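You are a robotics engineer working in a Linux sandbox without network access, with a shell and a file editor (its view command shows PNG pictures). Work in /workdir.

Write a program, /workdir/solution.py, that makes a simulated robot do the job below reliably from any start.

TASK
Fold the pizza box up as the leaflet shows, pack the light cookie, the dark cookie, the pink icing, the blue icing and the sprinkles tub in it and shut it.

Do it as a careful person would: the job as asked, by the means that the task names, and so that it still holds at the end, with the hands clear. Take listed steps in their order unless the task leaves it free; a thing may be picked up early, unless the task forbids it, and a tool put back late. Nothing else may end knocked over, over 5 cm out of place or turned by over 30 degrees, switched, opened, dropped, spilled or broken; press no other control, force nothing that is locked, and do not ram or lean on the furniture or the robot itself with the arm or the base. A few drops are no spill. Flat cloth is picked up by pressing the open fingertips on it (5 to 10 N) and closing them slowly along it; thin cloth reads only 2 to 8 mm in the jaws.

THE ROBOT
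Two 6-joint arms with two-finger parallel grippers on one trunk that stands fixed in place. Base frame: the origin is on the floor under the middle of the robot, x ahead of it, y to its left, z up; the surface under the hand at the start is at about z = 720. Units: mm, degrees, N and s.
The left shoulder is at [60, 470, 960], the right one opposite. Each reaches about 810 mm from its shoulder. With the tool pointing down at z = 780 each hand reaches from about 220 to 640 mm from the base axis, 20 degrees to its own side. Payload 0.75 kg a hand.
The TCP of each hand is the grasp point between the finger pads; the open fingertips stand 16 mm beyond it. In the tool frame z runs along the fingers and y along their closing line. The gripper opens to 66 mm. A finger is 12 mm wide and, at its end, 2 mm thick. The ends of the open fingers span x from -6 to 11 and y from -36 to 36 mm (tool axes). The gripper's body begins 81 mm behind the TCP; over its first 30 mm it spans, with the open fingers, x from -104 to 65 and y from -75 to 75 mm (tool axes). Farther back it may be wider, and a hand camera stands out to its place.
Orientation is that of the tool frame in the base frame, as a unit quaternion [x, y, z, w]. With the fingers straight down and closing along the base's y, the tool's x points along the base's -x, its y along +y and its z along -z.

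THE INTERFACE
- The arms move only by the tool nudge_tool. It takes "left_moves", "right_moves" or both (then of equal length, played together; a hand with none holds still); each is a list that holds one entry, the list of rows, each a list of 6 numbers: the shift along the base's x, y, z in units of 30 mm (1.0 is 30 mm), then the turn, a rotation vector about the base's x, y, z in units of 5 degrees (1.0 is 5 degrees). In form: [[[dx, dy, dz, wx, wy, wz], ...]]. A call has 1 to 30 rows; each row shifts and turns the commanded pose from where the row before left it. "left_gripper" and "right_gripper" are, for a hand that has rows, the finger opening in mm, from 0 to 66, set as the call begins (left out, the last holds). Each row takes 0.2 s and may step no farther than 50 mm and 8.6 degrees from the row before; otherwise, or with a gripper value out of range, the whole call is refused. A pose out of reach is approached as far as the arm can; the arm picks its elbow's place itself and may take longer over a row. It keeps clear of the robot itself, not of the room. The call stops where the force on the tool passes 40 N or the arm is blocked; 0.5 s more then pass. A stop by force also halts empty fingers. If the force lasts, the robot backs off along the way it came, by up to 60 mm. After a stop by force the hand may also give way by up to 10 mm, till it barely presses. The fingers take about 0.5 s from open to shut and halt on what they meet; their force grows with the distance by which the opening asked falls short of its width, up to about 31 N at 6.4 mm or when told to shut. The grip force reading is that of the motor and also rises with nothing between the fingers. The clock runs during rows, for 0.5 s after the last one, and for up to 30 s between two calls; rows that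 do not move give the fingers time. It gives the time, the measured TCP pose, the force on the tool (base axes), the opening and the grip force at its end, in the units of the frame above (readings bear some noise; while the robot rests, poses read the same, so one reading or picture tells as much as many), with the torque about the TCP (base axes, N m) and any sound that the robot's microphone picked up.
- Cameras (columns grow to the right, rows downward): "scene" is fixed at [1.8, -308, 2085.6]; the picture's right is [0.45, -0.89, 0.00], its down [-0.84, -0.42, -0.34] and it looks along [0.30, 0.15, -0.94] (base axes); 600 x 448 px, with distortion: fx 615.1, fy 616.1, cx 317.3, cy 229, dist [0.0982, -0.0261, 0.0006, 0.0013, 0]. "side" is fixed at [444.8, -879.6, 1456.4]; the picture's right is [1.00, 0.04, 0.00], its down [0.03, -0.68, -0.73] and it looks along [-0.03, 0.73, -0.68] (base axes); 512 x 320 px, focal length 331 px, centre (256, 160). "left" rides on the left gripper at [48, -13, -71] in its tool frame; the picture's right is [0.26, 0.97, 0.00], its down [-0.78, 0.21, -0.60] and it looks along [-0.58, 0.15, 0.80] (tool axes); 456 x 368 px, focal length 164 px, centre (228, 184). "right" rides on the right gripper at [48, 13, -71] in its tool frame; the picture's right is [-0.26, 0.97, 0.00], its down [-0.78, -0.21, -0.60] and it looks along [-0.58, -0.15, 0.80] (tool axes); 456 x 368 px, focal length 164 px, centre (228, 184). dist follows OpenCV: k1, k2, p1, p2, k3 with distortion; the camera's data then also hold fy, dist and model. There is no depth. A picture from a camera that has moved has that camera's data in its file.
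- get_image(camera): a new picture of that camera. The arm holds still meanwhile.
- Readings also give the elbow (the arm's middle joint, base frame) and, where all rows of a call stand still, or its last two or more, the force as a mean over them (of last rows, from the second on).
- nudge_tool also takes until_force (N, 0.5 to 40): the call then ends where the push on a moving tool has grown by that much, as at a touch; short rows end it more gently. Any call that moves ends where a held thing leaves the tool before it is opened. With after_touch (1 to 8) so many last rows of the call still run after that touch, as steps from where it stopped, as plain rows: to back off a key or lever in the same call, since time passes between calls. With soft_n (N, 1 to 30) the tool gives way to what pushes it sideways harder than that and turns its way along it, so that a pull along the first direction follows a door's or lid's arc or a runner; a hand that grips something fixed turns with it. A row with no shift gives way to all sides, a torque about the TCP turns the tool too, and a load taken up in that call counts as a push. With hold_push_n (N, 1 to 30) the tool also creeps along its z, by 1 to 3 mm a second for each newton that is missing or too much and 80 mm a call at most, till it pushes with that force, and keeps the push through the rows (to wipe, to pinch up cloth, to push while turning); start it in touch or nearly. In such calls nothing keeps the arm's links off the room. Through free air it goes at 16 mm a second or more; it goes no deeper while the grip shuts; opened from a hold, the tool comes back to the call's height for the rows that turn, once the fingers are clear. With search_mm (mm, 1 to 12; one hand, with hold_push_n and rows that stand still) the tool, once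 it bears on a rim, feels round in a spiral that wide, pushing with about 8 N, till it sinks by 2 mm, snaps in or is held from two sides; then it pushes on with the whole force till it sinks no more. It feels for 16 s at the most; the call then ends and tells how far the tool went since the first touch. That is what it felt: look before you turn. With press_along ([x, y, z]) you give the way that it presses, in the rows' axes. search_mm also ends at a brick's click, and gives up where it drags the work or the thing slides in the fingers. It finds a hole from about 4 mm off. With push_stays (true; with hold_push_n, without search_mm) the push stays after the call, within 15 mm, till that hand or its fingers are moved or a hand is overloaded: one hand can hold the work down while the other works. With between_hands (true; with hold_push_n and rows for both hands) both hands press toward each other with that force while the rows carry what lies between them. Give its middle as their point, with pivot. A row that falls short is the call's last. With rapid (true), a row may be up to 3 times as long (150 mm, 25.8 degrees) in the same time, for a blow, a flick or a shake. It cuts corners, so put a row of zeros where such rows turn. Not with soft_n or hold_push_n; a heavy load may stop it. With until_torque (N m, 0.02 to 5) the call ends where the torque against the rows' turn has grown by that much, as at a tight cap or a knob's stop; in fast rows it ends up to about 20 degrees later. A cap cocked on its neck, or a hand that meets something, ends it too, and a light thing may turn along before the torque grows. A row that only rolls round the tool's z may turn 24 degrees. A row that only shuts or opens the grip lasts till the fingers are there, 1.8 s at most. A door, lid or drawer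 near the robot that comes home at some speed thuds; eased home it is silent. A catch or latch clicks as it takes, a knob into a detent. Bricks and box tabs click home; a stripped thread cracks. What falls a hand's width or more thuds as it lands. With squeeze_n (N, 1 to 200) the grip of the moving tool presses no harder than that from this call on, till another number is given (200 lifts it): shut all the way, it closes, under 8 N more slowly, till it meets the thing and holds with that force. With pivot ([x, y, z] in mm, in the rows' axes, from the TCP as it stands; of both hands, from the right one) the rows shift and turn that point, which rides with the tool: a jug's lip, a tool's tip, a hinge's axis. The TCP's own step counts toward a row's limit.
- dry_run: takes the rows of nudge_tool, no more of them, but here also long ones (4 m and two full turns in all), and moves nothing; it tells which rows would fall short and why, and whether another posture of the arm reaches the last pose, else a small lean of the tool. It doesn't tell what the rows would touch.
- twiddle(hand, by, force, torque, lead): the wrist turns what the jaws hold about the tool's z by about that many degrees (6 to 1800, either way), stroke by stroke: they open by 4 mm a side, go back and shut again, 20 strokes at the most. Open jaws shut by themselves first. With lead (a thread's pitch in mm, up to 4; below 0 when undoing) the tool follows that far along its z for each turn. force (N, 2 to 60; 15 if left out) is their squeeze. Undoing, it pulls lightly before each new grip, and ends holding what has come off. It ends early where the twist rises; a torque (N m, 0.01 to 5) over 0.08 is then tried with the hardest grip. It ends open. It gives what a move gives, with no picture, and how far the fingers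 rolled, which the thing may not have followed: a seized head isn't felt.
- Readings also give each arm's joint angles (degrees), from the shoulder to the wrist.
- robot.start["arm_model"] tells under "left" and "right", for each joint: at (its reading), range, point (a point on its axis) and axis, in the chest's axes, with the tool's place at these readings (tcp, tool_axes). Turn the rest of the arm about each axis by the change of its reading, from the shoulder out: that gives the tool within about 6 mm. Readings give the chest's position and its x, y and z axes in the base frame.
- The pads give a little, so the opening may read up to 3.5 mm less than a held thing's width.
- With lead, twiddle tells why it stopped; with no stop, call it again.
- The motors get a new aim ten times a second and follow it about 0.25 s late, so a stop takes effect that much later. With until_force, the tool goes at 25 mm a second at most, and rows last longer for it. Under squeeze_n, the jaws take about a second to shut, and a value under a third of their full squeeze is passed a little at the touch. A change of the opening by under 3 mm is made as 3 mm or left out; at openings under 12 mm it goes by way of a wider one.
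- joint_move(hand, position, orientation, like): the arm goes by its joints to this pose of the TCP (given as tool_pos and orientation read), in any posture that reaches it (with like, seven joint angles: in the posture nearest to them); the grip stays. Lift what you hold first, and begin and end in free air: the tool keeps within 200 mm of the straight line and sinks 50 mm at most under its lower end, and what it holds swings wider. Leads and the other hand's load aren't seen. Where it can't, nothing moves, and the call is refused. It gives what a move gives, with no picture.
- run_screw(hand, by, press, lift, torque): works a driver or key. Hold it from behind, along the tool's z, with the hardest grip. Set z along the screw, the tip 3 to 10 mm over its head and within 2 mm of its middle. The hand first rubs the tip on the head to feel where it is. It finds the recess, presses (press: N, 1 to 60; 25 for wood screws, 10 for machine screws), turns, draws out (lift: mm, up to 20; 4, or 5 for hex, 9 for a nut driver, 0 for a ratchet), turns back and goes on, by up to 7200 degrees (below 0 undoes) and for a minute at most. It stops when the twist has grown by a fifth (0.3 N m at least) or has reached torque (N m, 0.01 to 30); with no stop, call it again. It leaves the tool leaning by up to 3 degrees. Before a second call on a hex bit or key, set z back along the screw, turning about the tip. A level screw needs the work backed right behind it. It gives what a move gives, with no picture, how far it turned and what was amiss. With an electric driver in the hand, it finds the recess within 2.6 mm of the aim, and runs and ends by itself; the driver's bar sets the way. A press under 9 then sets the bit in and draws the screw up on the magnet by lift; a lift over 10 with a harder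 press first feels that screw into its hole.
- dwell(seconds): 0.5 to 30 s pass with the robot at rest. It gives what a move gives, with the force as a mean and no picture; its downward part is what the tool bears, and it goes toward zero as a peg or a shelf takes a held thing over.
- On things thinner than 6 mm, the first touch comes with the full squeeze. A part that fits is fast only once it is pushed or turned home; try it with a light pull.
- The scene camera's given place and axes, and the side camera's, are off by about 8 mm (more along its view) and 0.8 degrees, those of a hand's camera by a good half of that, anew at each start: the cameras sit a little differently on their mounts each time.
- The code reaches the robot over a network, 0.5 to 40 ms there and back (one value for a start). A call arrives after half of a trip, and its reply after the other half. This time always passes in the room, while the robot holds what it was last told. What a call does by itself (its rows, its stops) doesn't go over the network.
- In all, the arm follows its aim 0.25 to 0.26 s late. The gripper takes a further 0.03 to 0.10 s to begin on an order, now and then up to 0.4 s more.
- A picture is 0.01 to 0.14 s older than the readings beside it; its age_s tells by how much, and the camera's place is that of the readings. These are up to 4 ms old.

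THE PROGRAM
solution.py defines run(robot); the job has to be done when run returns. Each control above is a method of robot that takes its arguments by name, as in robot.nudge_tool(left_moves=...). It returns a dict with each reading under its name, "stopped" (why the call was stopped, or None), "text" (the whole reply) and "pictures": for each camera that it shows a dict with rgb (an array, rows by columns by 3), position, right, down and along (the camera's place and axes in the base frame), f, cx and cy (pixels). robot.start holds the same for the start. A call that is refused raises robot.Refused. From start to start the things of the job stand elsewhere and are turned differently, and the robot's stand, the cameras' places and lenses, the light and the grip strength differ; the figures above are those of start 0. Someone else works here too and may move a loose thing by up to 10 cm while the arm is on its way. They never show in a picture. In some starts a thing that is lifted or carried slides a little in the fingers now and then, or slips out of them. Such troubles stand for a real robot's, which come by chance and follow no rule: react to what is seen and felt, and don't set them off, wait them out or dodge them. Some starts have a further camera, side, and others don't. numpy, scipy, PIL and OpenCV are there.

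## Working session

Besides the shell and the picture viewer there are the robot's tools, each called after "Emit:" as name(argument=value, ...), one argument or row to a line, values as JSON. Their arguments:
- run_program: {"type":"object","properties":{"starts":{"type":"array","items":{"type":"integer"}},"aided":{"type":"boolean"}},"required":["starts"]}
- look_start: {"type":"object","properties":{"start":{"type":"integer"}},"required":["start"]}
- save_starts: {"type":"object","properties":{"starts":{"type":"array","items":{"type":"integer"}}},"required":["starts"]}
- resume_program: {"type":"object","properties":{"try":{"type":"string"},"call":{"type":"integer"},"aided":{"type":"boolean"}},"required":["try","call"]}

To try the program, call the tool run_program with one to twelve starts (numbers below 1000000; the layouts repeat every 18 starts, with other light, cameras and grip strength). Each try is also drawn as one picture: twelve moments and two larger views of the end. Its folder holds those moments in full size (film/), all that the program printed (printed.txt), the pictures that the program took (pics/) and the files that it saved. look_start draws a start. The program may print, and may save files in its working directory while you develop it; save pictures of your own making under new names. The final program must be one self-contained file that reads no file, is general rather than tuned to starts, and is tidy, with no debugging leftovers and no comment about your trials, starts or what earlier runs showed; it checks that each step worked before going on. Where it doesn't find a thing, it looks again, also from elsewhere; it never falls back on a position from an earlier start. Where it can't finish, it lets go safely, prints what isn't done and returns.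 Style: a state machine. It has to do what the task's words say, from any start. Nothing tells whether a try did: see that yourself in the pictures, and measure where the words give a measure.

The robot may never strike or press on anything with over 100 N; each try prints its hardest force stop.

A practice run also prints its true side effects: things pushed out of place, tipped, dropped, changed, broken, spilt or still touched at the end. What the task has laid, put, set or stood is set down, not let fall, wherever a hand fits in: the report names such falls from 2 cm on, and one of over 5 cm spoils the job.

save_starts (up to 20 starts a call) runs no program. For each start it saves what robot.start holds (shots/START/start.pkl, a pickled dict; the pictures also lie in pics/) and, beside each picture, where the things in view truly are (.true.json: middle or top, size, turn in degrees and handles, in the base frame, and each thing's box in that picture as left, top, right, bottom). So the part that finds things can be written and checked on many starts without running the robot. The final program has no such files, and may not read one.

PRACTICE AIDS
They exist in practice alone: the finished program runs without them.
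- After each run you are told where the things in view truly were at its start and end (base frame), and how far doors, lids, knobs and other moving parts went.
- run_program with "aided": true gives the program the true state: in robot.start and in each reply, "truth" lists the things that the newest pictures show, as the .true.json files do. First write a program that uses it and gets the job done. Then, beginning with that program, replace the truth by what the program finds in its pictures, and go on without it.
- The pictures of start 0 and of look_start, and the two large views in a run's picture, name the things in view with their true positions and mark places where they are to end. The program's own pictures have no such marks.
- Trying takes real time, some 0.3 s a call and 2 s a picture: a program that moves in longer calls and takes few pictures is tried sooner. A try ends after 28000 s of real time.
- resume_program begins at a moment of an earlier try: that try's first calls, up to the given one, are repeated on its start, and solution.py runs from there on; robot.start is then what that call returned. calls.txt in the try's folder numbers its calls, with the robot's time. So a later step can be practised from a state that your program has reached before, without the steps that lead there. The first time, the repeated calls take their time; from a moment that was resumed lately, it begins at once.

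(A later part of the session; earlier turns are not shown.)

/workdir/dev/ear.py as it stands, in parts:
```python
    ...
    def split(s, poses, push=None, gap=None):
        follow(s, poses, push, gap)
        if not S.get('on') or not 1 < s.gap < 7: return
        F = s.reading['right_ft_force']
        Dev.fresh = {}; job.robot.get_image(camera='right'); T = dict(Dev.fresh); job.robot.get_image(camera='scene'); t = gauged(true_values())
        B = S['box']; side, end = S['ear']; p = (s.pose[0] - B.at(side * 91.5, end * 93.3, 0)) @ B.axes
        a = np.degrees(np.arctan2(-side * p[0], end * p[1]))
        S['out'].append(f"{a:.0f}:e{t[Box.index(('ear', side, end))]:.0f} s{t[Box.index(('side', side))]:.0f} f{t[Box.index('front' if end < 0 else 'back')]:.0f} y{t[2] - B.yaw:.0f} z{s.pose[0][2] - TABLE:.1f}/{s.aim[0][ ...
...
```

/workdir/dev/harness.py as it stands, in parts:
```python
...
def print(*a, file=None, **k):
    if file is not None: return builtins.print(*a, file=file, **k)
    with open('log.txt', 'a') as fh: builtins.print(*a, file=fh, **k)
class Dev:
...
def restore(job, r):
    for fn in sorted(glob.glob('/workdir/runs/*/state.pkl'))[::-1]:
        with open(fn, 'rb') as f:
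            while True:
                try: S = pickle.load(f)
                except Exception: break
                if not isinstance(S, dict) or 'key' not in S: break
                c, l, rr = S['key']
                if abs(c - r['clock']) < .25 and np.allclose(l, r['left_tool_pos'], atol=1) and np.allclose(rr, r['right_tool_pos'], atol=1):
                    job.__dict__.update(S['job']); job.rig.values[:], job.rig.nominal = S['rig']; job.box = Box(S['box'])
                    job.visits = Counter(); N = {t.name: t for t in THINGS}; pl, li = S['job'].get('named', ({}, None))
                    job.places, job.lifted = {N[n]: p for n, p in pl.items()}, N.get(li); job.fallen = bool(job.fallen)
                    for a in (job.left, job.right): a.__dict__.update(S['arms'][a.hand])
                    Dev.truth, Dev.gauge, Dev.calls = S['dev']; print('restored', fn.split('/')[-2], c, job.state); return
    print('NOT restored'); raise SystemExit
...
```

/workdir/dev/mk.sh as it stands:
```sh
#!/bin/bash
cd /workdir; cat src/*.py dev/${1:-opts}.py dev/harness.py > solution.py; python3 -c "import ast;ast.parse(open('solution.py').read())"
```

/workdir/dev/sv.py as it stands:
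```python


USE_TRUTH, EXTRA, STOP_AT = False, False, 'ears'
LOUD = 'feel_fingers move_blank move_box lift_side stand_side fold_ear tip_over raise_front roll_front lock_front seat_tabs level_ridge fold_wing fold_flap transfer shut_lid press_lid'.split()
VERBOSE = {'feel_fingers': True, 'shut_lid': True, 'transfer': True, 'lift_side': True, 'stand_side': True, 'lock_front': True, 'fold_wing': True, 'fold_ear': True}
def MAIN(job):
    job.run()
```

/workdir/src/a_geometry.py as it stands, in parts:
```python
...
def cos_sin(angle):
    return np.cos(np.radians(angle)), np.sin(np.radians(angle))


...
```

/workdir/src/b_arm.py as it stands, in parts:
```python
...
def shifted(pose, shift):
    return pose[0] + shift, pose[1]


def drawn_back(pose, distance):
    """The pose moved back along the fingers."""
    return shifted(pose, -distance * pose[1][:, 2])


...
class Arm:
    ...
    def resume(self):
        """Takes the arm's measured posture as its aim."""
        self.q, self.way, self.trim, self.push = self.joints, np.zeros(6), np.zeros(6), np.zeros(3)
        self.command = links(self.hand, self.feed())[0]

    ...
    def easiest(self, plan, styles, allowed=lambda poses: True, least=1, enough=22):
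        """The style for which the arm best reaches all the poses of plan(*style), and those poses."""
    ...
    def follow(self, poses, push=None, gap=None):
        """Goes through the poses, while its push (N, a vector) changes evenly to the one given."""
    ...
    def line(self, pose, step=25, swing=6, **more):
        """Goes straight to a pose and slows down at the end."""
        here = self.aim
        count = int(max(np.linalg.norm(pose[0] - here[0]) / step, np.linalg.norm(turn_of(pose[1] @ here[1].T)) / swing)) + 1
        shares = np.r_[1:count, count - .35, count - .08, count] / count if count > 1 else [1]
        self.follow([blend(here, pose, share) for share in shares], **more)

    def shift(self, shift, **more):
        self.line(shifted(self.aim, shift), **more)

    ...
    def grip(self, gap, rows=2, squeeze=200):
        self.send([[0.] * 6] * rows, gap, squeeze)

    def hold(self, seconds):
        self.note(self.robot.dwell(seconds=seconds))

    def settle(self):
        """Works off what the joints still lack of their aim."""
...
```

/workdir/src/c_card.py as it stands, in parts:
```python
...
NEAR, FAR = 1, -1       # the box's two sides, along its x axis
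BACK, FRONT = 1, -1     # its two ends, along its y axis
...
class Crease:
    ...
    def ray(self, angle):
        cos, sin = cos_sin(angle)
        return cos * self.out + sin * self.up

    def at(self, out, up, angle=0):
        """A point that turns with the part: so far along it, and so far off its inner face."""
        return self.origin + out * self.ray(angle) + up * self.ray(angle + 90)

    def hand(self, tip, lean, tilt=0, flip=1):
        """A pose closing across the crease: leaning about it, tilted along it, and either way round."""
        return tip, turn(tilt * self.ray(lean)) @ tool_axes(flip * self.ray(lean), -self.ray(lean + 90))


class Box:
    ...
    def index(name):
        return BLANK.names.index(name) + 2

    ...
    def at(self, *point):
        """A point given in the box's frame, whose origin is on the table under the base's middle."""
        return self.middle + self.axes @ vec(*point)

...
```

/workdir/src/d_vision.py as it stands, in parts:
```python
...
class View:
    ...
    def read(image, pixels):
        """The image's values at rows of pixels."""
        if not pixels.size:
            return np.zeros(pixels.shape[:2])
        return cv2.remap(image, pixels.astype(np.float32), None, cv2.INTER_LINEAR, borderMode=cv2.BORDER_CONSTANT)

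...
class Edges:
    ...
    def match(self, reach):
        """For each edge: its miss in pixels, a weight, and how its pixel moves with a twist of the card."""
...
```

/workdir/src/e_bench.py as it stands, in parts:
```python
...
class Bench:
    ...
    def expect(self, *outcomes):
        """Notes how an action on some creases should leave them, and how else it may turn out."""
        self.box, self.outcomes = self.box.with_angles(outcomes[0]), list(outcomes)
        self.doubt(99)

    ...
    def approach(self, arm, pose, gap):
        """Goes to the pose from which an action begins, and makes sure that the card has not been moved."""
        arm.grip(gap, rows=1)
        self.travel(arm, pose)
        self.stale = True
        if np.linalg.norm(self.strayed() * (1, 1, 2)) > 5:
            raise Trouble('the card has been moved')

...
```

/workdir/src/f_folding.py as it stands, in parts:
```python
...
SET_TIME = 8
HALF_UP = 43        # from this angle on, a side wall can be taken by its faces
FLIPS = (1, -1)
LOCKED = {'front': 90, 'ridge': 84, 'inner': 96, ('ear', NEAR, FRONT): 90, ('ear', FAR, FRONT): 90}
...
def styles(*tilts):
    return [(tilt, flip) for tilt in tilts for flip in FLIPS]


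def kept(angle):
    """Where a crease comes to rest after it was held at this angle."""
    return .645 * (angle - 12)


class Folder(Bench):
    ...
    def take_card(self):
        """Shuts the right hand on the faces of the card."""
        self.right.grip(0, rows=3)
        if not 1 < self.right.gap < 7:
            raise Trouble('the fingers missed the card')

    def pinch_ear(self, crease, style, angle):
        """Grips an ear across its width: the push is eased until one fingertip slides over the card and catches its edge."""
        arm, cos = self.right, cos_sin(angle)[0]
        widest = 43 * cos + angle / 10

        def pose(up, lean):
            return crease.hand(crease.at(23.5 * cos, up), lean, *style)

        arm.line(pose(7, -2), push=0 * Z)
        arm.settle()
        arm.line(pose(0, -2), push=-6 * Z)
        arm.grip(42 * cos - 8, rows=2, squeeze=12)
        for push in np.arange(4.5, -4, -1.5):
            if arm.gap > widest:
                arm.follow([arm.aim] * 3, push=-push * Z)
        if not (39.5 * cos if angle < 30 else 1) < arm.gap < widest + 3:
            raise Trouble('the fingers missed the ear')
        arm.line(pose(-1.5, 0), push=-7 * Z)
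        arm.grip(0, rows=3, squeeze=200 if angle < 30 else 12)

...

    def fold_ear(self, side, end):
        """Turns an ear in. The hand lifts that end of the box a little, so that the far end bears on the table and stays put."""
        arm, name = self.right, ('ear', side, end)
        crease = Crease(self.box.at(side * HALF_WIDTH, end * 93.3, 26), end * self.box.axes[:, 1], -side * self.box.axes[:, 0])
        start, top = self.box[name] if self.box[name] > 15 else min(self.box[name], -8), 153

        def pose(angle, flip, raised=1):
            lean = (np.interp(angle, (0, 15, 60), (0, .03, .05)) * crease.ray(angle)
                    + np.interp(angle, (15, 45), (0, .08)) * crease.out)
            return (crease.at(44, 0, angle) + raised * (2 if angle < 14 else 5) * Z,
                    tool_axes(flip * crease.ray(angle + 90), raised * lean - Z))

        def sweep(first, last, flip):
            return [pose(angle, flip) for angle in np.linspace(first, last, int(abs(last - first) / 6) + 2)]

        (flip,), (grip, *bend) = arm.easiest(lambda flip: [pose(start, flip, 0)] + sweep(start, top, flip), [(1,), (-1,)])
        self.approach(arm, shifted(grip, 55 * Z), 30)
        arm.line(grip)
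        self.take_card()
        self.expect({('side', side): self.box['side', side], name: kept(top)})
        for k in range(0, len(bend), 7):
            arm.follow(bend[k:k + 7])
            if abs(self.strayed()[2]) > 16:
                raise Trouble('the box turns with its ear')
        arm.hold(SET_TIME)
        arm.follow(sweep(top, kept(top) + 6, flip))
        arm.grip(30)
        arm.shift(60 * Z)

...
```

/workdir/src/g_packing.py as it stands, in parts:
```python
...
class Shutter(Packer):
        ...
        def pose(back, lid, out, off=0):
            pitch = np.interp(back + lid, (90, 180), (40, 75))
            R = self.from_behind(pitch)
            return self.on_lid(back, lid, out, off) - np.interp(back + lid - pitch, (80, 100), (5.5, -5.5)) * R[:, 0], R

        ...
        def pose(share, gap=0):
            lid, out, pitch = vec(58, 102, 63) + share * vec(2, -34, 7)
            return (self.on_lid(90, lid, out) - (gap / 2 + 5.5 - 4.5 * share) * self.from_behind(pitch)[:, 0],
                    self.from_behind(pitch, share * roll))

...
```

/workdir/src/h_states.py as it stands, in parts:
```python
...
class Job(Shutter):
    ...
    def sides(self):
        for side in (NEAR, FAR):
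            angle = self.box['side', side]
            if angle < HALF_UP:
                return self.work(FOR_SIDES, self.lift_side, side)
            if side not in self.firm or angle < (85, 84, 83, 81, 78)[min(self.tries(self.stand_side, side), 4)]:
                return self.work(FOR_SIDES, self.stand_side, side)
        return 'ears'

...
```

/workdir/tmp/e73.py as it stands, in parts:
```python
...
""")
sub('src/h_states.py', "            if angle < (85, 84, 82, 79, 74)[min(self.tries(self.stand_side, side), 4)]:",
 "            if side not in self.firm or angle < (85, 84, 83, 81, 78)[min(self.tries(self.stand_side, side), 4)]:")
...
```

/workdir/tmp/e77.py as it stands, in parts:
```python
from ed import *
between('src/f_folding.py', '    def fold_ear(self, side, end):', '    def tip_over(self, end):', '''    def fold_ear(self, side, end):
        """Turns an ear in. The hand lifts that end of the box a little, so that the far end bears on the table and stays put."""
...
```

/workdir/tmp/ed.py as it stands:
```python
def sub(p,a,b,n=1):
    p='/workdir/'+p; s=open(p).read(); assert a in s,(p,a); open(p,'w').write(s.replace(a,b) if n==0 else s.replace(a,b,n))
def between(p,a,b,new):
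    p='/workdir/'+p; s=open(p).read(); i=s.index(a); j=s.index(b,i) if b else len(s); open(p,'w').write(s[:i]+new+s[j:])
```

Emit:
resume_program(
  try="090_start124",
  call=131,
)

```text
start 124: the program ran to its end; ended at 182 s after 19 calls; force stops 0; side effects: kit box front is still touched; kit box right front ear is still touched; picture: runs/091_start124/film.png
truly, at the start (base frame, mm): pizza box middle [308.0, -262.0, 721.0], turned 158.0 degrees; light cookie middle [281.0, 150.0, 732.0], turned -94.0 degrees; pizza box inside top [307.0, -264.0, 723.0], turned 158.0 degrees; dark cookie middle [288.0, 73.0, 732.0], turned -74.0 degrees; pink icing middle [368.0, 144.0, 735.0], turned -94.0 degrees; blue icing middle [372.0, 67.0, 735.0], turned -94.0 degrees; sprinkles tub middle [448.0, 100.0, 735.0], turned -94.0 degrees; teal party tray middle [360.0, 106.0, 725.0], turned -94.0 degrees; pizza box front wall middle [352.0, -150.0, 721.0], turned to -0.0 degrees (shut 90.0, open 0.0); pizza box wall top middle [362.0, -125.0, 721.0], turned to -0.0 degrees (shut 90.0, open 0.0); pizza box left front ear middle [460.0, -191.0, 721.0], turned to -0.0 degrees (shut 90.0, open 0.0); pizza box inner wall middle [372.0, -100.0, 721.0], turned to -0.0 degrees (shut 90.0, open 0.0); pizza box left side middle [415.0, -305.0, 721.0], turned to 0.0 degrees (shut 90.0, open 0.0); pizza box right front ear middle [245.0, -106.0, 721.0], turned to -0.0 degrees (shut 90.0, open 0.0); pizza box right side middle [200.0, -220.0, 721.0], turned to 0.0 degrees (shut 90.0, open 0.0); pizza box back wall middle [263.0, -375.0, 721.0], turned to -0.0 degrees (shut 90.0, open 0.0)
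truly, at the end (base frame, mm): pizza box middle [399.0, -348.0, 784.0], turned 149.0 degrees; light cookie middle [281.0, 150.0, 732.0], turned -94.0 degrees; pizza box inside top [398.0, -349.0, 785.0], turned 149.0 degrees; dark cookie middle [288.0, 73.0, 732.0], turned -74.0 degrees; pink icing middle [368.0, 144.0, 735.0], turned -94.0 degrees; blue icing middle [372.0, 67.0, 735.0], turned -94.0 degrees; sprinkles tub middle [448.0, 100.0, 735.0], turned -94.0 degrees; pizza box right front ear middle [369.0, -191.0, 832.0], turned to -9.4 degrees (shut 90.0, open 0.0); pizza box right side middle [307.0, -294.0, 814.0], turned to 38.9 degrees (shut 90.0, open 0.0); pizza box front wall middle [464.0, -248.0, 805.0], turned to -0.9 degrees (shut 90.0, open 0.0); pizza box wall top middle [479.0, -225.0, 809.0], turned to 1.4 degrees (shut 90.0, open 0.0); pizza box inner wall middle [493.0, -203.0, 814.0], turned to 1.1 degrees (shut 90.0, open 0.0); pizza box right back ear middle [243.0, -394.0, 794.0], turned to 1.1 degrees (shut 90.0, open 0.0); pizza box left front ear middle [562.0, -306.0, 789.0], turned to 0.1 degrees (shut 90.0, open 0.0); pizza box back wall middle [335.0, -448.0, 764.0], turned to 1.3 degrees (shut 90.0, open 0.0); pizza box left side middle [497.0, -407.0, 768.0], turned to 0.2 degrees (shut 90.0, open 0.0)
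truly, parts that move: pizza box front wall turns from 90 (shut) to 0 (open) degrees: -0 at the start, -4.1 to 0.2 on the way, -0.9 at the end; pizza box wall top turns from 90 (shut) to 0 (open) degrees: -0 at the start, -0 to 1.6 on the way, 1.4 at the end; pizza box left front ear turns from 90 (shut) to 0 (open) degrees: -0 at the start, -0 to 0.1 on the way, 0.1 at the end; pizza box inner wall turns from 90 (shut) to 0 (open) degrees: -0 at the start, -0 to 1.1 on the way, 1.1 at the end; pizza box left side turns from 90 (shut) to 0 (open) degrees: 0 at the start, 0 to 0.2 on the way, 0.2 at the end; pizza box right front ear turns from 90 (shut) to 0 (open) degrees: -0 at the start, -9.4 to 0.3 on the way, -9.4 at the end; pizza box right side turns from 90 (shut) to 0 (open) degrees: 0 at the start, 0 to 70.3 on the way, 38.9 at the end; pizza box back wall turns from 90 (shut) to 0 (open) degrees: -0 at the start, -0 to 1.5 on the way, 1.3 at the end
[6.9, 6.9, -8.4] 46.6
[5.4, 6.2, -7.8] 65.5
```

```bash
cd /workdir && ls runs/091_start124; cat tmp/pics.py; python3 - <<'EOF'
import cv2,numpy as np,glob
D='runs/091_start124/'
rows=[]
for n in (0,1,2,4):
    r=cv2.imread(D+f'z{n}_right.png'); s=cv2.imread(D+f'z{n}_scene.png')
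    rows.append(cv2.resize(r,None,fx=1.5,fy=1.5,interpolation=cv2.INTER_CUBIC))
cv2.imwrite('tmp/v.png',np.vstack([np.hstack(rows[:2]),np.hstack(rows[2:])]))
EOF
```

```text
calls.txt
film
film.png
pics
printed.txt
solution.py
z0_right.png
z0_scene.png
z0_side.png
z1_right.png
z1_scene.png
z1_side.png
z2_right.png
z2_scene.png
z2_side.png
z3_right.png
z3_scene.png
z3_side.png
z4_right.png
z4_scene.png
z4_side.png
import cv2,glob,numpy as np,os,sys
def pics(run,lo,hi,cam=None):
    fs=sorted(glob.glob(f'/workdir/runs/{run}/pics/*.png'),key=lambda f:int(os.path.basename(f).split('_')[0]))
    return [f for f in fs if lo<=int(os.path.basename(f).split('_')[0])<=hi and (cam is None or cam in f)]
def sheet(fs,cols=2,out='/workdir/tmp/v.png'):
    ims=[cv2.resize(cv2.imread(f),(456,368)) for f in fs]
    while len(ims)%cols: ims.append(ims[0]*0)
    cv2.imwrite(out,np.vstack([np.hstack(ims[k:k+cols]) for k in range(0,len(ims),cols)]))
```

View /workdir/tmp/v.png

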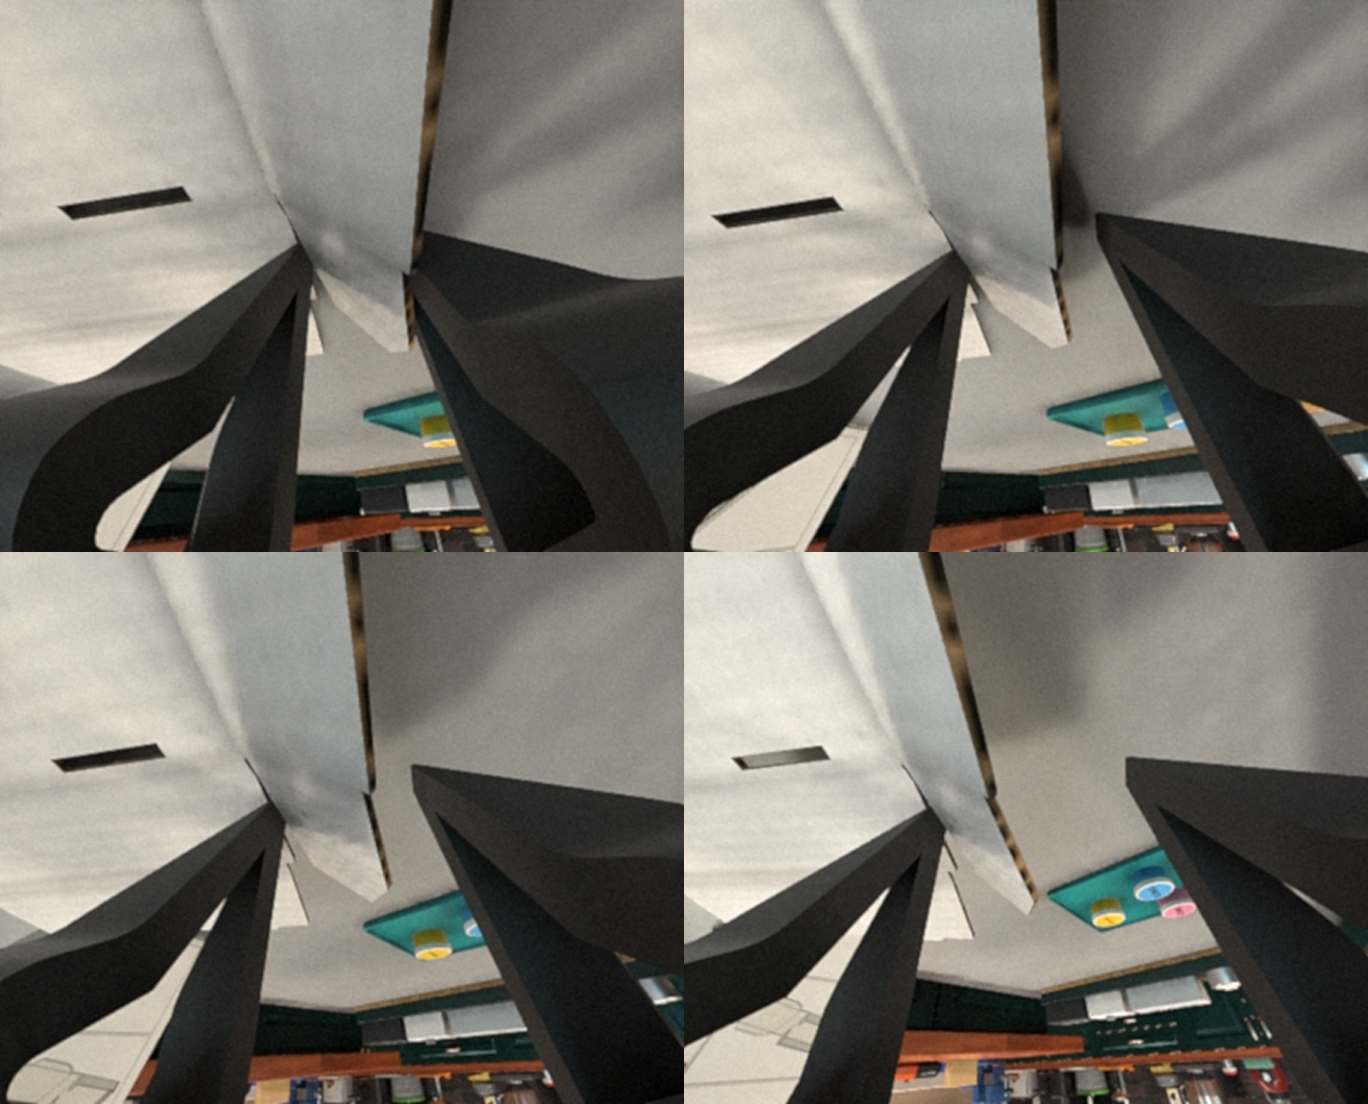

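```bash
cd /workdir && for s in 113 119 108 114; do echo == $s; awk '/stand_side/{q=1} /lift_side/{q=0} {if(!q || $0 !~ / [lr] \[/) print}' runs/090_start$s/log.txt | sed -n '/survey/,$p' | python3 -c "
import sys,re
out=''
for l in sys.stdin:
    m=re.match(r'\d+s#(\d+) r \[(.*?)\] e \[(.*?)\] F \[(.*?)\] g (\S*) (\S+) (\S+)',l)
    if not m: out+='\n'*(l[0]!=' ')+re.sub(r' +',' ',l.rstrip())[:70]; continue
    p=m[2].split(); g=m[5]
    if g=='60.0': out+='\n   '
    elif int(p[2])<5 or 15<int(p[2])<30 and not g: out+=f' x{p[0]}z{p[2]}'+(f'G{float(g):.0f}' if g else '')+f':{m[6]}/{float(m[7]):.0f}'
print(out)
"; done
```

```text
== 113

96s#85 survey [ 313.9 -240.2 212.5] None longer -1.0 saw [1.9 0.1 0.2]
98s#87 move_box [ 405. -325. 162.]
98s#87 move_blank [ 405. -325. 162.] saw [-113.2 40.3 36.1]
112s#97 move_box [ 405. -325. 162.]
112s#97 move_blank [ 405. -325. 162.] saw [-5.9 9.4 22.7]
125s#107 move_box [ 405. -325. 162.]
125s#107 move_blank [ 405. -325. 162.] saw [-34.4 8.2 16.9]
137s#117 move_box [ 405. -325. 162.]
137s#117 move_blank [ 405. -325. 162.] saw [ 1.5 -1.3 11.3]
149s#127 lift_side 1
    x114z4:60.0/0 x112z4G34:46.4/10 x112z4:45.9/9 x112z3:44.9/10 x112z4:44.2/9 x112z4:43.4/9 x112z3:41.8/9 x113z3:41.8/10 x112z2G0:41.3/32 x106z19:41.1/32
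    x112z4:60.2/0 x116z3G31:38.1/10 x116z3:38.1/10 x115z3G0:37.9/33 x107z19:37.7/33
    x109z4:59.8/0 x104z4G25:28.2/7 x107z17:2.4/14
    saw [-3.8 -2.3 -3.8] sN=78 eNf=1
248s#180 stand_side 1 saw [-0.7 -0.2 -0.4] sN=87 eNf=-6 eNb=-6
286s#200 lift_side -1
    x-115z3:60.2/1 x-119z2G34:41.8/10 x-116z2:41.8/10 x-115z2G0:41.3/32 x-108z19:41.1/32
    x-115z4:60.2/0
sides: the fingers missed the ear saw [-5.7 4.5 -0.4] sF=16 eFf=-3
338s#232 lift_side -1
    x-113z3:60.4/1 x-119z2G32:38.6/10 x-116z3:38.6/10 x-116z3G0:38.4/32 x-108z19:38.2/32
    x-114z4G26:25.7/1
    saw [ 1.9 -0.2 4. ] sF=25 eFf=-3
405s#269 lift_side -1
    x-114z3:60.4/1 x-116z4G30:30.8/3
sides: the fingers missed the ear saw [2.1 1. 0.5] sF=36 eFf=-4
430s#289 stand_side 1 saw [ 1.3 0.1 -0.6] sN=88 eNf=-7 eNb=-7
467s#309 lift_side -1
    x-110z2:60.2/1 x-113z4G27:27.2/6 x-111z4:26.7/4 x-111z4G0:15.3/6 x-108z16:2.9/15
    saw [-17.5 2.5 -0.4] sF=75 eFf=2
507s#333 stand_side -1 saw [ 0.6 -1.9 -0.1] sF=86 eFf=-7 eFb=-7
544s#353 end done cpu 36
== 119

103s#85 survey [ 301.1 -297. 174.9] None longer -1.1 saw [ 2.3 2.7 -0.1]
106s#87 move_box [ 405. -325. 162.]
106s#87 move_blank [ 405. -325. 162.] saw [-22. 13.4 1. ]
119s#97 lift_side 1
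    x115z3:59.7/0 x114z3G34:45.7/9 x114z3:44.9/9 x114z3:42.8/8 x115z2:41.8/10 x115z2G0:41.3/33 x108z18:41.1/32
    x114z3:60.2/0 x110z3G31:37.1/10 x111z3:36.9/10 x111z3G0:36.6/31 x108z18:36.4/31
    x108z3:60.2/0 x102z3G24:23.1/3
188s#131 STOP 2 (right hand): the held thing left the tool; the comman
sides: the right hand has lost its hold saw [ 3.2 4.3 -1. ] sN=40 eNf=1
201s#142 lift_side 1
    x110z3:60.0/0 x107z4G24:24.1/2 x107z4:24.3/2 x108z17:2.9/14
    saw [ 4.6 -7.1 -0.5] sN=75 eNf=0
243s#165 stand_side 1 saw [-1.3 1.1 0.3] sN=85 eNf=-7 eNb=-7
281s#185 lift_side -1
    x-117z4:60.2/1 x-121z2G34:41.8/10 x-118z3:41.8/10 x-117z2G0:41.3/32 x-109z19:41.3/32
    x-114z4:60.5/1 x-114z4G31:38.6/10 x-108z24:1.9/33
    saw [11.8 4.4 -0.6] sF=79 eFf=2
350s#221 stand_side -1 saw [-1.2 -0.8 0.3] sF=85 eFf=-6 eFb=-8
387s#241 stand_side 1 saw [ 2.5 -0.8 -0. ] sN=87 eNf=-8 eNb=-8
425s#261 end done cpu 30
== 108

98s#83 survey [ 365.7 -160. 161.9] None longer 2.2 saw [3.3 2.3 0.1]
100s#85 move_box [ 405. -325. 162.]
100s#85 move_blank [ 405. -325. 162.] saw [-19.2 55.8 2.7]
113s#95 move_box [ 405. -325. 162.]
113s#95 move_blank [ 405. -325. 162.] saw [-6.3 24.7 0. ]
125s#105 lift_side 1
    x115z2:59.8/0 x116z2G34:41.7/11 x116z1:41.9/11 x115z1G0:41.4/28 x109z18:41.2/27
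    x114z1:60.1/0 x113z2G31:38.1/11 x113z2:37.9/10 x113z2G0:37.8/28 x108z18:37.6/28
    x110z3:59.4/0 x106z2G25:26.6/4 x106z2:26.6/6 x105z2G0:17.8/8 x108z16:3.1/11
    saw [-15.4 -20.4 -8.7] sN=70 eNf=2
213s#153 stand_side 1 saw [-2.6 1.1 -0.4] sN=85 eNf=-6 eNb=-8
250s#173 lift_side -1
    x-115z3:60.1/1 x-119z2G34:41.7/11 x-117z2:41.9/12 x-117z2G0:41.4/28 x-110z19:41.2/27
    x-116z2:60.0/0 x-115z2G31:38.9/11 x-115z3:38.9/11 x-114z2G0:38.5/28 x-109z20:38.5/28
    x-106z28:23.6/11
    saw [-8.1 4.6 -3. ] sF=49 eFf=-3
345s#223 move_box [ 405. -325. 162.] saw [-0. -0.3 -0.6]
360s#233 stand_side -1 saw [ 6.7 -5.7 -0.3] sF=78 eFf=0 eFb=-1
394s#253 stand_side -1 saw [ 1.7 -0.3 -0.3] sF=86 eFf=-7 eFb=-10
430s#273 stand_side 1 saw [ 3.5 -1.3 -0.6] sN=86 eNf=-9 eNb=-10
466s#293 end done cpu 30
== 114

102s#85 survey [ 516.1 -304.9 189.4] None longer -0.7 saw [ 2.3 0.2 -0. ]
104s#87 move_box [ 405. -325. 162.]
104s#87 move_blank [ 405. -325. 162.] saw [42.8 -0.4 5.8]
116s#97 move_box [ 405. -325. 162.]
116s#97 move_blank [ 405. -325. 162.] saw [16.2 -2. -0.1]
127s#107 lift_side 1
    x116z3:59.8/0 x115z2G34:41.7/10 x115z2:41.8/10 x115z2G0:41.3/31 x108z18:41.3/31
    x113z3:60.2/0 x115z2G31:38.4/10 x115z3:38.2/10 x115z2G0:38.1/32 x108z18:37.7/31
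    x109z3:59.5/0 x106z3G25:32.1/9 x106z3:31.5/10 x106z3G0:31.3/10 x108z17:29.2/10
    saw [ -5.4 -10. -3. ] sN=49 eNf=1
224s#157 stand_side 1 saw [-8.6 2.1 -0.4] sN=77 eNf=0 eNb=2
263s#177 stand_side 1 saw [-1.3 1.1 -0.2] sN=87 eNf=-6 eNb=-6
301s#197 lift_side -1
    x-115z2:60.2/1 x-119z1G34:41.7/10 x-117z1:41.8/10 x-117z1G0:41.3/32 x-108z18:41.1/31
    x-114z2:60.4/0 x-113z1G31:38.8/9 x-114z2:38.8/10 x-114z2G0:38.4/33 x-107z18:38.4/32
    x-111z2:60.5/1 x-110z2G26:25.3/5
365s#229 STOP 1 (right hand): the held thing left the tool; the comman
sides: the right hand has lost its hold saw [-3.1 3.3 -1.7] sF=38 eFf=-0
377s#240 lift_side -1
    x-111z3:60.2/1 x-111z2G25:25.3/2 x-110z4:25.2/2 x-108z4G0:2.7/15
    saw [-9.5 0.2 -0.8] sF=74 eFf=1
422s#264 stand_side -1 saw [ 1.9 -0.9 0. ] sF=85 eFf=-6 eFb=-9
459s#284 end done cpu 31
```

```bash
cd /workdir && python3 - <<'EOF'
s=open('dev/harness.py').read()
s=s.replace("""                if abs(c - r['clock']) < .25 and np.allclose(l, r['left_tool_pos'], atol=1) and np.allclose(rr, r['right_tool_pos'], atol=1):""",
"""                FORCE = globals().get('FROM')
                if (FORCE[0] in fn and S['dev'][2] == FORCE[1]) if FORCE else abs(c - r['clock']) < .25 and np.allclose(l, r['left_tool_pos'], atol=1) and np.allclose(rr, r['right_tool_pos'], atol=1):""")
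open('dev/harness.py','w').write(s)
EOF
cat > dev/x1.py <<'EOF'


USE_TRUTH, EXTRA, STOP_AT = False, False, None
LOUD = []
VERBOSE = {}
FROM = ('090_start124', 134)
def height(job):
    Dev.fresh = {}; job.robot.get_image(camera='scene'); job.robot.get_image(camera='right')
    print('h', {k[10:]: round(v['centre'][2]) for k, v in Dev.fresh.items() if k in ('pizza box', 'pizza box front wall', 'pizza box right front ear')})
def MAIN(job):
    arm = job.right; arm.resume()
    crease = job.box.crease(('side', NEAR), -118)
    flip = np.sign(arm.pose[1][:, 1] @ crease.out); tilt = 10 * min((1, -1), key=lambda t: np.linalg.norm(crease.hand(0, 0, 10 * t, flip)[1] - arm.pose[1]))
    style = tilt, flip; print(style); height(job)
    stroke = [crease.hand(crease.at(23, -1, lean), lean, *style) for lean in range(1, 47, 3)]
    arm.grip(47)
    arm.line(drawn_back(stroke[-1], 25), push=0 * Z); height(job)
    arm.line(crease.hand(crease.at(22, 55), -2, *style), gap=60); height(job)
EOF
dev/mk.sh x1
```

```text
(no output)
```

Emit:
resume_program(
  try="090_start124",
  call=131,
  aided=true,
)

```text
start 124: the program ran to its end; ended at 184 s after 9 calls; force stops 0; side effects: kit box front is still touched; kit box right front ear is still touched; picture: runs/092_start124/film.png
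truly, at the start (base frame, mm): pizza box middle [308.0, -262.0, 721.0], turned 158.0 degrees; light cookie middle [281.0, 150.0, 732.0], turned -94.0 degrees; pizza box inside top [307.0, -264.0, 723.0], turned 158.0 degrees; dark cookie middle [288.0, 73.0, 732.0], turned -74.0 degrees; pink icing middle [368.0, 144.0, 735.0], turned -94.0 degrees; blue icing middle [372.0, 67.0, 735.0], turned -94.0 degrees; sprinkles tub middle [448.0, 100.0, 735.0], turned -94.0 degrees; teal party tray middle [360.0, 106.0, 725.0], turned -94.0 degrees; pizza box front wall middle [352.0, -150.0, 721.0], turned to -0.0 degrees (shut 90.0, open 0.0); pizza box wall top middle [362.0, -125.0, 721.0], turned to -0.0 degrees (shut 90.0, open 0.0); pizza box left front ear middle [460.0, -191.0, 721.0], turned to -0.0 degrees (shut 90.0, open 0.0); pizza box inner wall middle [372.0, -100.0, 721.0], turned to -0.0 degrees (shut 90.0, open 0.0); pizza box left side middle [415.0, -305.0, 721.0], turned to 0.0 degrees (shut 90.0, open 0.0); pizza box right front ear middle [245.0, -106.0, 721.0], turned to -0.0 degrees (shut 90.0, open 0.0); pizza box right side middle [200.0, -220.0, 721.0], turned to 0.0 degrees (shut 90.0, open 0.0); pizza box back wall middle [263.0, -375.0, 721.0], turned to -0.0 degrees (shut 90.0, open 0.0)
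truly, at the end (base frame, mm): pizza box middle [404.0, -329.0, 755.0], turned 151.0 degrees; light cookie middle [281.0, 150.0, 732.0], turned -94.0 degrees; pizza box inside top [403.0, -330.0, 756.0], turned 151.0 degrees; dark cookie middle [288.0, 73.0, 732.0], turned -74.0 degrees; pink icing middle [368.0, 144.0, 735.0], turned -94.0 degrees; blue icing middle [372.0, 67.0, 735.0], turned -94.0 degrees; sprinkles tub middle [448.0, 100.0, 735.0], turned -94.0 degrees; pizza box right front ear middle [366.0, -170.0, 787.0], turned to -8.3 degrees (shut 90.0, open 0.0); pizza box right side middle [308.0, -277.0, 777.0], turned to 38.6 degrees (shut 90.0, open 0.0); pizza box front wall middle [463.0, -224.0, 768.0], turned to -0.6 degrees (shut 90.0, open 0.0); pizza box wall top middle [477.0, -201.0, 771.0], turned to 1.3 degrees (shut 90.0, open 0.0); pizza box inner wall middle [490.0, -177.0, 775.0], turned to 1.1 degrees (shut 90.0, open 0.0); pizza box right back ear middle [249.0, -381.0, 764.0], turned to 1.1 degrees (shut 90.0, open 0.0); pizza box left front ear middle [565.0, -279.0, 761.0], turned to 0.1 degrees (shut 90.0, open 0.0); pizza box left side middle [505.0, -385.0, 747.0], turned to 0.2 degrees (shut 90.0, open 0.0); pizza box back wall middle [345.0, -433.0, 742.0], turned to 1.5 degrees (shut 90.0, open 0.0)
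truly, parts that move: pizza box front wall turns from 90 (shut) to 0 (open) degrees: -0 at the start, -4 to -0 on the way, -0.6 at the end; pizza box wall top turns from 90 (shut) to 0 (open) degrees: -0 at the start, -0 to 1.4 on the way, 1.3 at the end; pizza box left front ear turns from 90 (shut) to 0 (open) degrees: -0 at the start, -0 to 0.1 on the way, 0.1 at the end; pizza box inner wall turns from 90 (shut) to 0 (open) degrees: -0 at the start, -0 to 1.1 on the way, 1.1 at the end; pizza box left side turns from 90 (shut) to 0 (open) degrees: 0 at the start, 0 to 0.2 on the way, 0.2 at the end; pizza box right front ear turns from 90 (shut) to 0 (open) degrees: -0 at the start, -8.9 to -0 on the way, -8.3 at the end; pizza box right side turns from 90 (shut) to 0 (open) degrees: 0 at the start, 0 to 51.6 on the way, 38.6 at the end; pizza box back wall turns from 90 (shut) to 0 (open) degrees: -0 at the start, -0 to 1.5 on the way, 1.5 at the end
```

```bash
cd /workdir && cat runs/092*/log.txt
```

```text
restored 090_start124 181.8 sides
(-10, np.float64(1.0))
h {'': 722, 'right front ear': 740, 'front wall': 723}
h {'': 728, 'right front ear': 748, 'front wall': 733}
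h {'': 755, 'right front ear': 787, 'front wall': 768}
184s#143 end sides cpu 0
```

```bash
cd /workdir && python3 - <<'EOF'
s=open('dev/x1.py').read()
i=s.index("    arm.grip(47)")
s=s[:i]+'''    above = crease.hand(crease.at(22, 55), -2, *style)
    def free():
        Dev.fresh = {}; job.robot.get_image(camera='scene'); job.robot.get_image(camera='right')
        z = Dev.fresh['pizza box']['centre'][2]; print('z', z); return z < 725
    def at(x, z, lean=0, along=0, tilt=style[0]): return crease.hand(crease.at(x, z) + along * crease.axis, lean, tilt, flip)
    def stroke_out():
        arm.line(at(18, -1.5), push=-7 * Z); arm.grip(0, rows=3, squeeze=12); print(arm.gap)
        arm.follow(stroke, push=-2 * Z); arm.hold(8); print(arm.gap)
        arm.grip(47); arm.line(drawn_back(stroke[-1], 25), push=0 * Z); arm.line(above, gap=60)
    def outward():
        arm.line(at(28, 2), push=0 * Z)
        for lean in (-10, -20, -30, -40): arm.line(crease.hand(crease.at(0, 27) + 30 * crease.ray(lean), lean, *style))
        arm.line(above)
    def tilted():
        arm.line(at(28, 0), push=0 * Z); arm.line(at(28, 3, tilt=-40)); arm.line(at(28, 3, tilt=20)); arm.line(above)
    for f in globals().get('WAYS', 'stroke_out outward tilted').split():
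        print(f)
        try: locals()[f]()
        except Trouble as e: print(e); arm.grip(60); arm.line(above)
        if free(): break
'''
open('dev/x1.py','w').write(s)
EOF
dev/mk.sh x1
```

```text
(no output)
```

Emit:
resume_program(
  try="090_start124",
  call=131,
  aided=true,
)

```text
start 124: the program ran to its end; ended at 197 s after 11 calls; force stops 0; side effects: none; picture: runs/093_start124/film.png
truly, at the start (base frame, mm): pizza box middle [308.0, -262.0, 721.0], turned 158.0 degrees; light cookie middle [281.0, 150.0, 732.0], turned -94.0 degrees; pizza box inside top [307.0, -264.0, 723.0], turned 158.0 degrees; dark cookie middle [288.0, 73.0, 732.0], turned -74.0 degrees; pink icing middle [368.0, 144.0, 735.0], turned -94.0 degrees; blue icing middle [372.0, 67.0, 735.0], turned -94.0 degrees; sprinkles tub middle [448.0, 100.0, 735.0], turned -94.0 degrees; teal party tray middle [360.0, 106.0, 725.0], turned -94.0 degrees; pizza box front wall middle [352.0, -150.0, 721.0], turned to -0.0 degrees (shut 90.0, open 0.0); pizza box wall top middle [362.0, -125.0, 721.0], turned to -0.0 degrees (shut 90.0, open 0.0); pizza box left front ear middle [460.0, -191.0, 721.0], turned to -0.0 degrees (shut 90.0, open 0.0); pizza box inner wall middle [372.0, -100.0, 721.0], turned to -0.0 degrees (shut 90.0, open 0.0); pizza box left side middle [415.0, -305.0, 721.0], turned to 0.0 degrees (shut 90.0, open 0.0); pizza box right front ear middle [245.0, -106.0, 721.0], turned to -0.0 degrees (shut 90.0, open 0.0); pizza box right side middle [200.0, -220.0, 721.0], turned to 0.0 degrees (shut 90.0, open 0.0); pizza box back wall middle [263.0, -375.0, 721.0], turned to -0.0 degrees (shut 90.0, open 0.0)
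truly, at the end (base frame, mm): pizza box middle [383.0, -336.0, 722.0], turned 141.0 degrees; light cookie middle [281.0, 150.0, 732.0], turned -94.0 degrees; pizza box inside top [382.0, -337.0, 723.0], turned 141.0 degrees; dark cookie middle [288.0, 73.0, 732.0], turned -74.0 degrees; pink icing middle [368.0, 144.0, 735.0], turned -94.0 degrees; blue icing middle [372.0, 67.0, 735.0], turned -94.0 degrees; sprinkles tub middle [448.0, 100.0, 735.0], turned -94.0 degrees; pizza box right front ear middle [382.0, -177.0, 744.0], turned to -4.5 degrees (shut 90.0, open 0.0); pizza box right side middle [307.0, -274.0, 745.0], turned to 73.6 degrees (shut 90.0, open 0.0); pizza box front wall middle [459.0, -242.0, 722.0], turned to 0.1 degrees (shut 90.0, open 0.0); pizza box wall top middle [476.0, -220.0, 722.0], turned to 0.8 degrees (shut 90.0, open 0.0); pizza box inner wall middle [493.0, -199.0, 722.0], turned to 0.9 degrees (shut 90.0, open 0.0); pizza box right back ear middle [231.0, -367.0, 745.0], turned to 1.1 degrees (shut 90.0, open 0.0); pizza box left front ear middle [550.0, -313.0, 722.0], turned to 0.2 degrees (shut 90.0, open 0.0); pizza box back wall middle [307.0, -429.0, 722.0], turned to -0.0 degrees (shut 90.0, open 0.0); teal party tray middle [360.0, 106.0, 725.0], turned -94.0 degrees
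truly, parts that move: pizza box front wall turns from 90 (shut) to 0 (open) degrees: -0 at the start, -2.6 to 5.1 on the way, 0.1 at the end; pizza box wall top turns from 90 (shut) to 0 (open) degrees: -0 at the start, -0 to 2.8 on the way, 0.8 at the end; pizza box left front ear turns from 90 (shut) to 0 (open) degrees: -0 at the start, -0 to 6.6 on the way, 0.2 at the end; pizza box inner wall turns from 90 (shut) to 0 (open) degrees: -0 at the start, -0 to 2.2 on the way, 0.9 at the end; pizza box left side turns from 90 (shut) to 0 (open) degrees: 0 at the start, 0 to 0.2 on the way, 0.2 at the end; pizza box right front ear turns from 90 (shut) to 0 (open) degrees: -0 at the start, -16.4 to -0 on the way, -4.5 at the end; pizza box right side turns from 90 (shut) to 0 (open) degrees: 0 at the start, 0 to 126.1 on the way, 73.6 at the end; pizza box back wall turns from 90 (shut) to 0 (open) degrees: -0 at the start, -6.3 to 1.3 on the way, -0 at the end
```

```bash
cd /workdir && cat runs/093*/log.txt
```

```text
restored 090_start124 181.8 sides
(-10, np.float64(1.0))
h {'': 722, 'right front ear': 740, 'front wall': 723}
stroke_out
10.7
2.9
z 722.0
197s#145 end sides cpu 0
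```

```bash
cd /workdir && mkdir -p keep && cp -r src keep/src_088 && cd tmp && cat > e2.py <<'EOF'
from ed import *
between('src/f_folding.py', "    def pinch_ear(self", "    def fold_ear(self", '''    def pinch_ear(self, on):
        """Grips a flat ear across its width: the push is eased until one fingertip slides over the card and catches its edge."""
        arm = self.right
        arm.grip(34, squeeze=12)
        for push in np.arange(4.5, -4, -1.5):
            if arm.gap > 43:
                arm.follow([arm.aim] * 3, push=-push * Z)
        arm.line(on, push=-7 * Z)
        if 38 < arm.gap < 46:
            arm.grip(0, rows=3)

    def lift_side(self, side):
        """Levers a side wall up by a stroke: a flat one by its front ear, a raised one by its edge and the corner of its crease."""
        arm, angle = self.right, max(self.box['side', side], 0)
        flat = angle < 14
        crease, middle = self.box.crease(('side', side), -118 * flat), 23.5 * cos_sin(angle)[0]

        def plan(*style):
            stroke = [crease.hand(crease.at(23, -1, lean), lean, *style) for lean in range(1, 47, 3)]
            way_in = [crease.hand(crease.at(middle, up), lean, *style) for up, lean in ((60, -2), (7, -2), (0, -2), (-1.5, 0))]
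            return way_in + [drawn_back(stroke[-1], 25)] + stroke

        _, (above, near, touching, on, off, *stroke) = arm.easiest(plan, styles(10, -10) if flat else styles(0, 12, -12, 22, -22))
        self.approach(arm, above, 60 if flat else 66)
        self.expect(*({('side', side): rest} for rest in (kept(angle + 46), 75, 48, angle)))
        arm.line(near)
        arm.settle()
        arm.line(touching, push=(-6 if flat else -9) * Z)
        with suppress(Slipped):
            if flat:
                self.pinch_ear(on)
            else:
                arm.grip(0, rows=3, squeeze=12)
        with suppress(Slipped):
            arm.follow(stroke, push=(-2 if flat else -6) * Z)
            arm.hold(SET_TIME)
        arm.grip(47 if flat else 52)
        arm.line(off, push=0 * Z)
        arm.line(above, gap=60)

    def stand_side(self, side):
        """Takes a side wall that nearly stands by its top and bends it hard inward."""
        arm, crease, angle = self.right, self.box.crease(('side', side)), self.box['side', side]
        tip = crease.at(34, 0, angle)
        aside = ((tip - crease.at(0, 34, -12)) @ crease.out) * crease.out

        def plan(*style):
            around = crease.hand(tip, -12, *style)
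            return [shifted(around, 55 * Z), around] + [crease.hand(crease.at(0, 34, lean) + aside, lean, *style)
                                                        for lean in np.linspace(-12, 56, 14)]

        _, (above, around, *bend) = arm.easiest(plan, styles(0, 12, -12, 22, -22))
        self.approach(arm, above, 30)
        self.expect(*({('side', side): rest, ('ear', side, FRONT): ears, ('ear', side, BACK): ears}
                      for rest, ears in ((87, -10), (83, 0))))
        arm.line(around)
        arm.line(bend[0], gap=0)
        self.take_card()
        arm.follow(bend[1:], push=-9 * Z)
        arm.hold(SET_TIME + 2)
        self.firm.add(side)
        arm.follow(bend[:1:-1], push=0 * Z)
        arm.grip(30, rows=3)
        arm.shift(60 * Z)

''')
sub('src/f_folding.py', "HALF_UP = 43        # from this angle on, a side wall can be taken by its faces\n", "")
sub('src/h_states.py', "if angle < HALF_UP:", "if angle < 63:")
EOF
python3 e2.py; cd ..; grep -n HALF_UP src/*.py; python3 tmp/dry.py; sed -i "s/'feel_fingers': True, //" dev/sv.py; dev/mk.sh sv
cat > dev/sd.sh <<'EOF'
#!/bin/bash
cd /workdir; for D in runs/$1*; do echo "== $D"; awk '/stand_side/{q=1} /lift_side/{q=0} {if(!q || $0 !~ / [lr] \[/) print}' $D/log.txt | sed -n '/survey \[/,$p' | grep -v 'move_box\|move_blank' | python3 -c "
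import sys,re
out=''
for l in sys.stdin:
    m=re.match(r'\d+s#(\d+) r \[(.*?)\] e \[(.*?)\] F \[(.*?)\] g (\S*) (\S+) (\S+)',l)
    if not m: out+='\n'*(l[0]!=' ')+re.sub(r'err \[.*?\] ?|^\d+s|moved ','',re.sub(r' +',' ',l.rstrip()))[:70].replace('[ ','['); continue
    p=m[2].split(); g=m[5]
    if int(p[2])<6 and (g or float(m[6])<59) or 12<int(p[2])<27 and not g and float(m[6])<50: out+=f' x{p[0]}z{p[2]}'+(f'G{float(g):.0f}' if g else '')+f':{float(m[6]):.0f}/{float(m[7]):.0f}'
print(out)
"; done
EOF
chmod +x dev/sd.sh
```

```text
15 -106 lift_s[1] m8 z17 x510; lift_s[1] m2 z12 x489; lift_s[1] m3 z12 x489; lift_s[1] m4 z12 x489; lift_s[1] m4 z12 x489; lift_s[1] m4 z12 x489; lift_s[1] m4 z12 x489; lift_s[1] m4 z12 x489; lift_s[1] m4 z12 x489; lift_s[1] m4 z12 x489; lift_s[1] m4 z12 x489; lift_s[1] m4 z12 x489; lift_s[1] m4 z12 x489; lift_s[1] m4 z12 x489; lift_s[1] m4 z12 x489; lift_s[1] m4 z12 x489; lift_s[1] m4 z12 x489; lift_s[1] m4 z12 x489; lift_s[1] m4 z12 x489; lift_s[1] m4 z12 x489; lift_s[1] m4 z12 x489; lift_s[1] m4 z12 x489; lift_s[1] m4 z12 x489; lift_s[1] m4 z12 x489; lift_s[1] m4 z12 x489; lift_s[1] m4 z12 x489; lift_s[1] m4 z12 x489; lift_s[1] m4 z12 x489; lift_s[1] m4 z12 x489; lift_s[1] m4 z12 x489; lift_s[1] m4 z12 x489; lift_s[1] m4 z12 x489; lift_s[1] m4 z12 x489; lift_s[1] m4 z12 x489; lift_s[1] m4 z12 x489; lift_s[1] m4 z12 x489; Not done: sides, ears, front_wall, back_wall, wings, flap, packing, lid
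-> sides 434 {}
```

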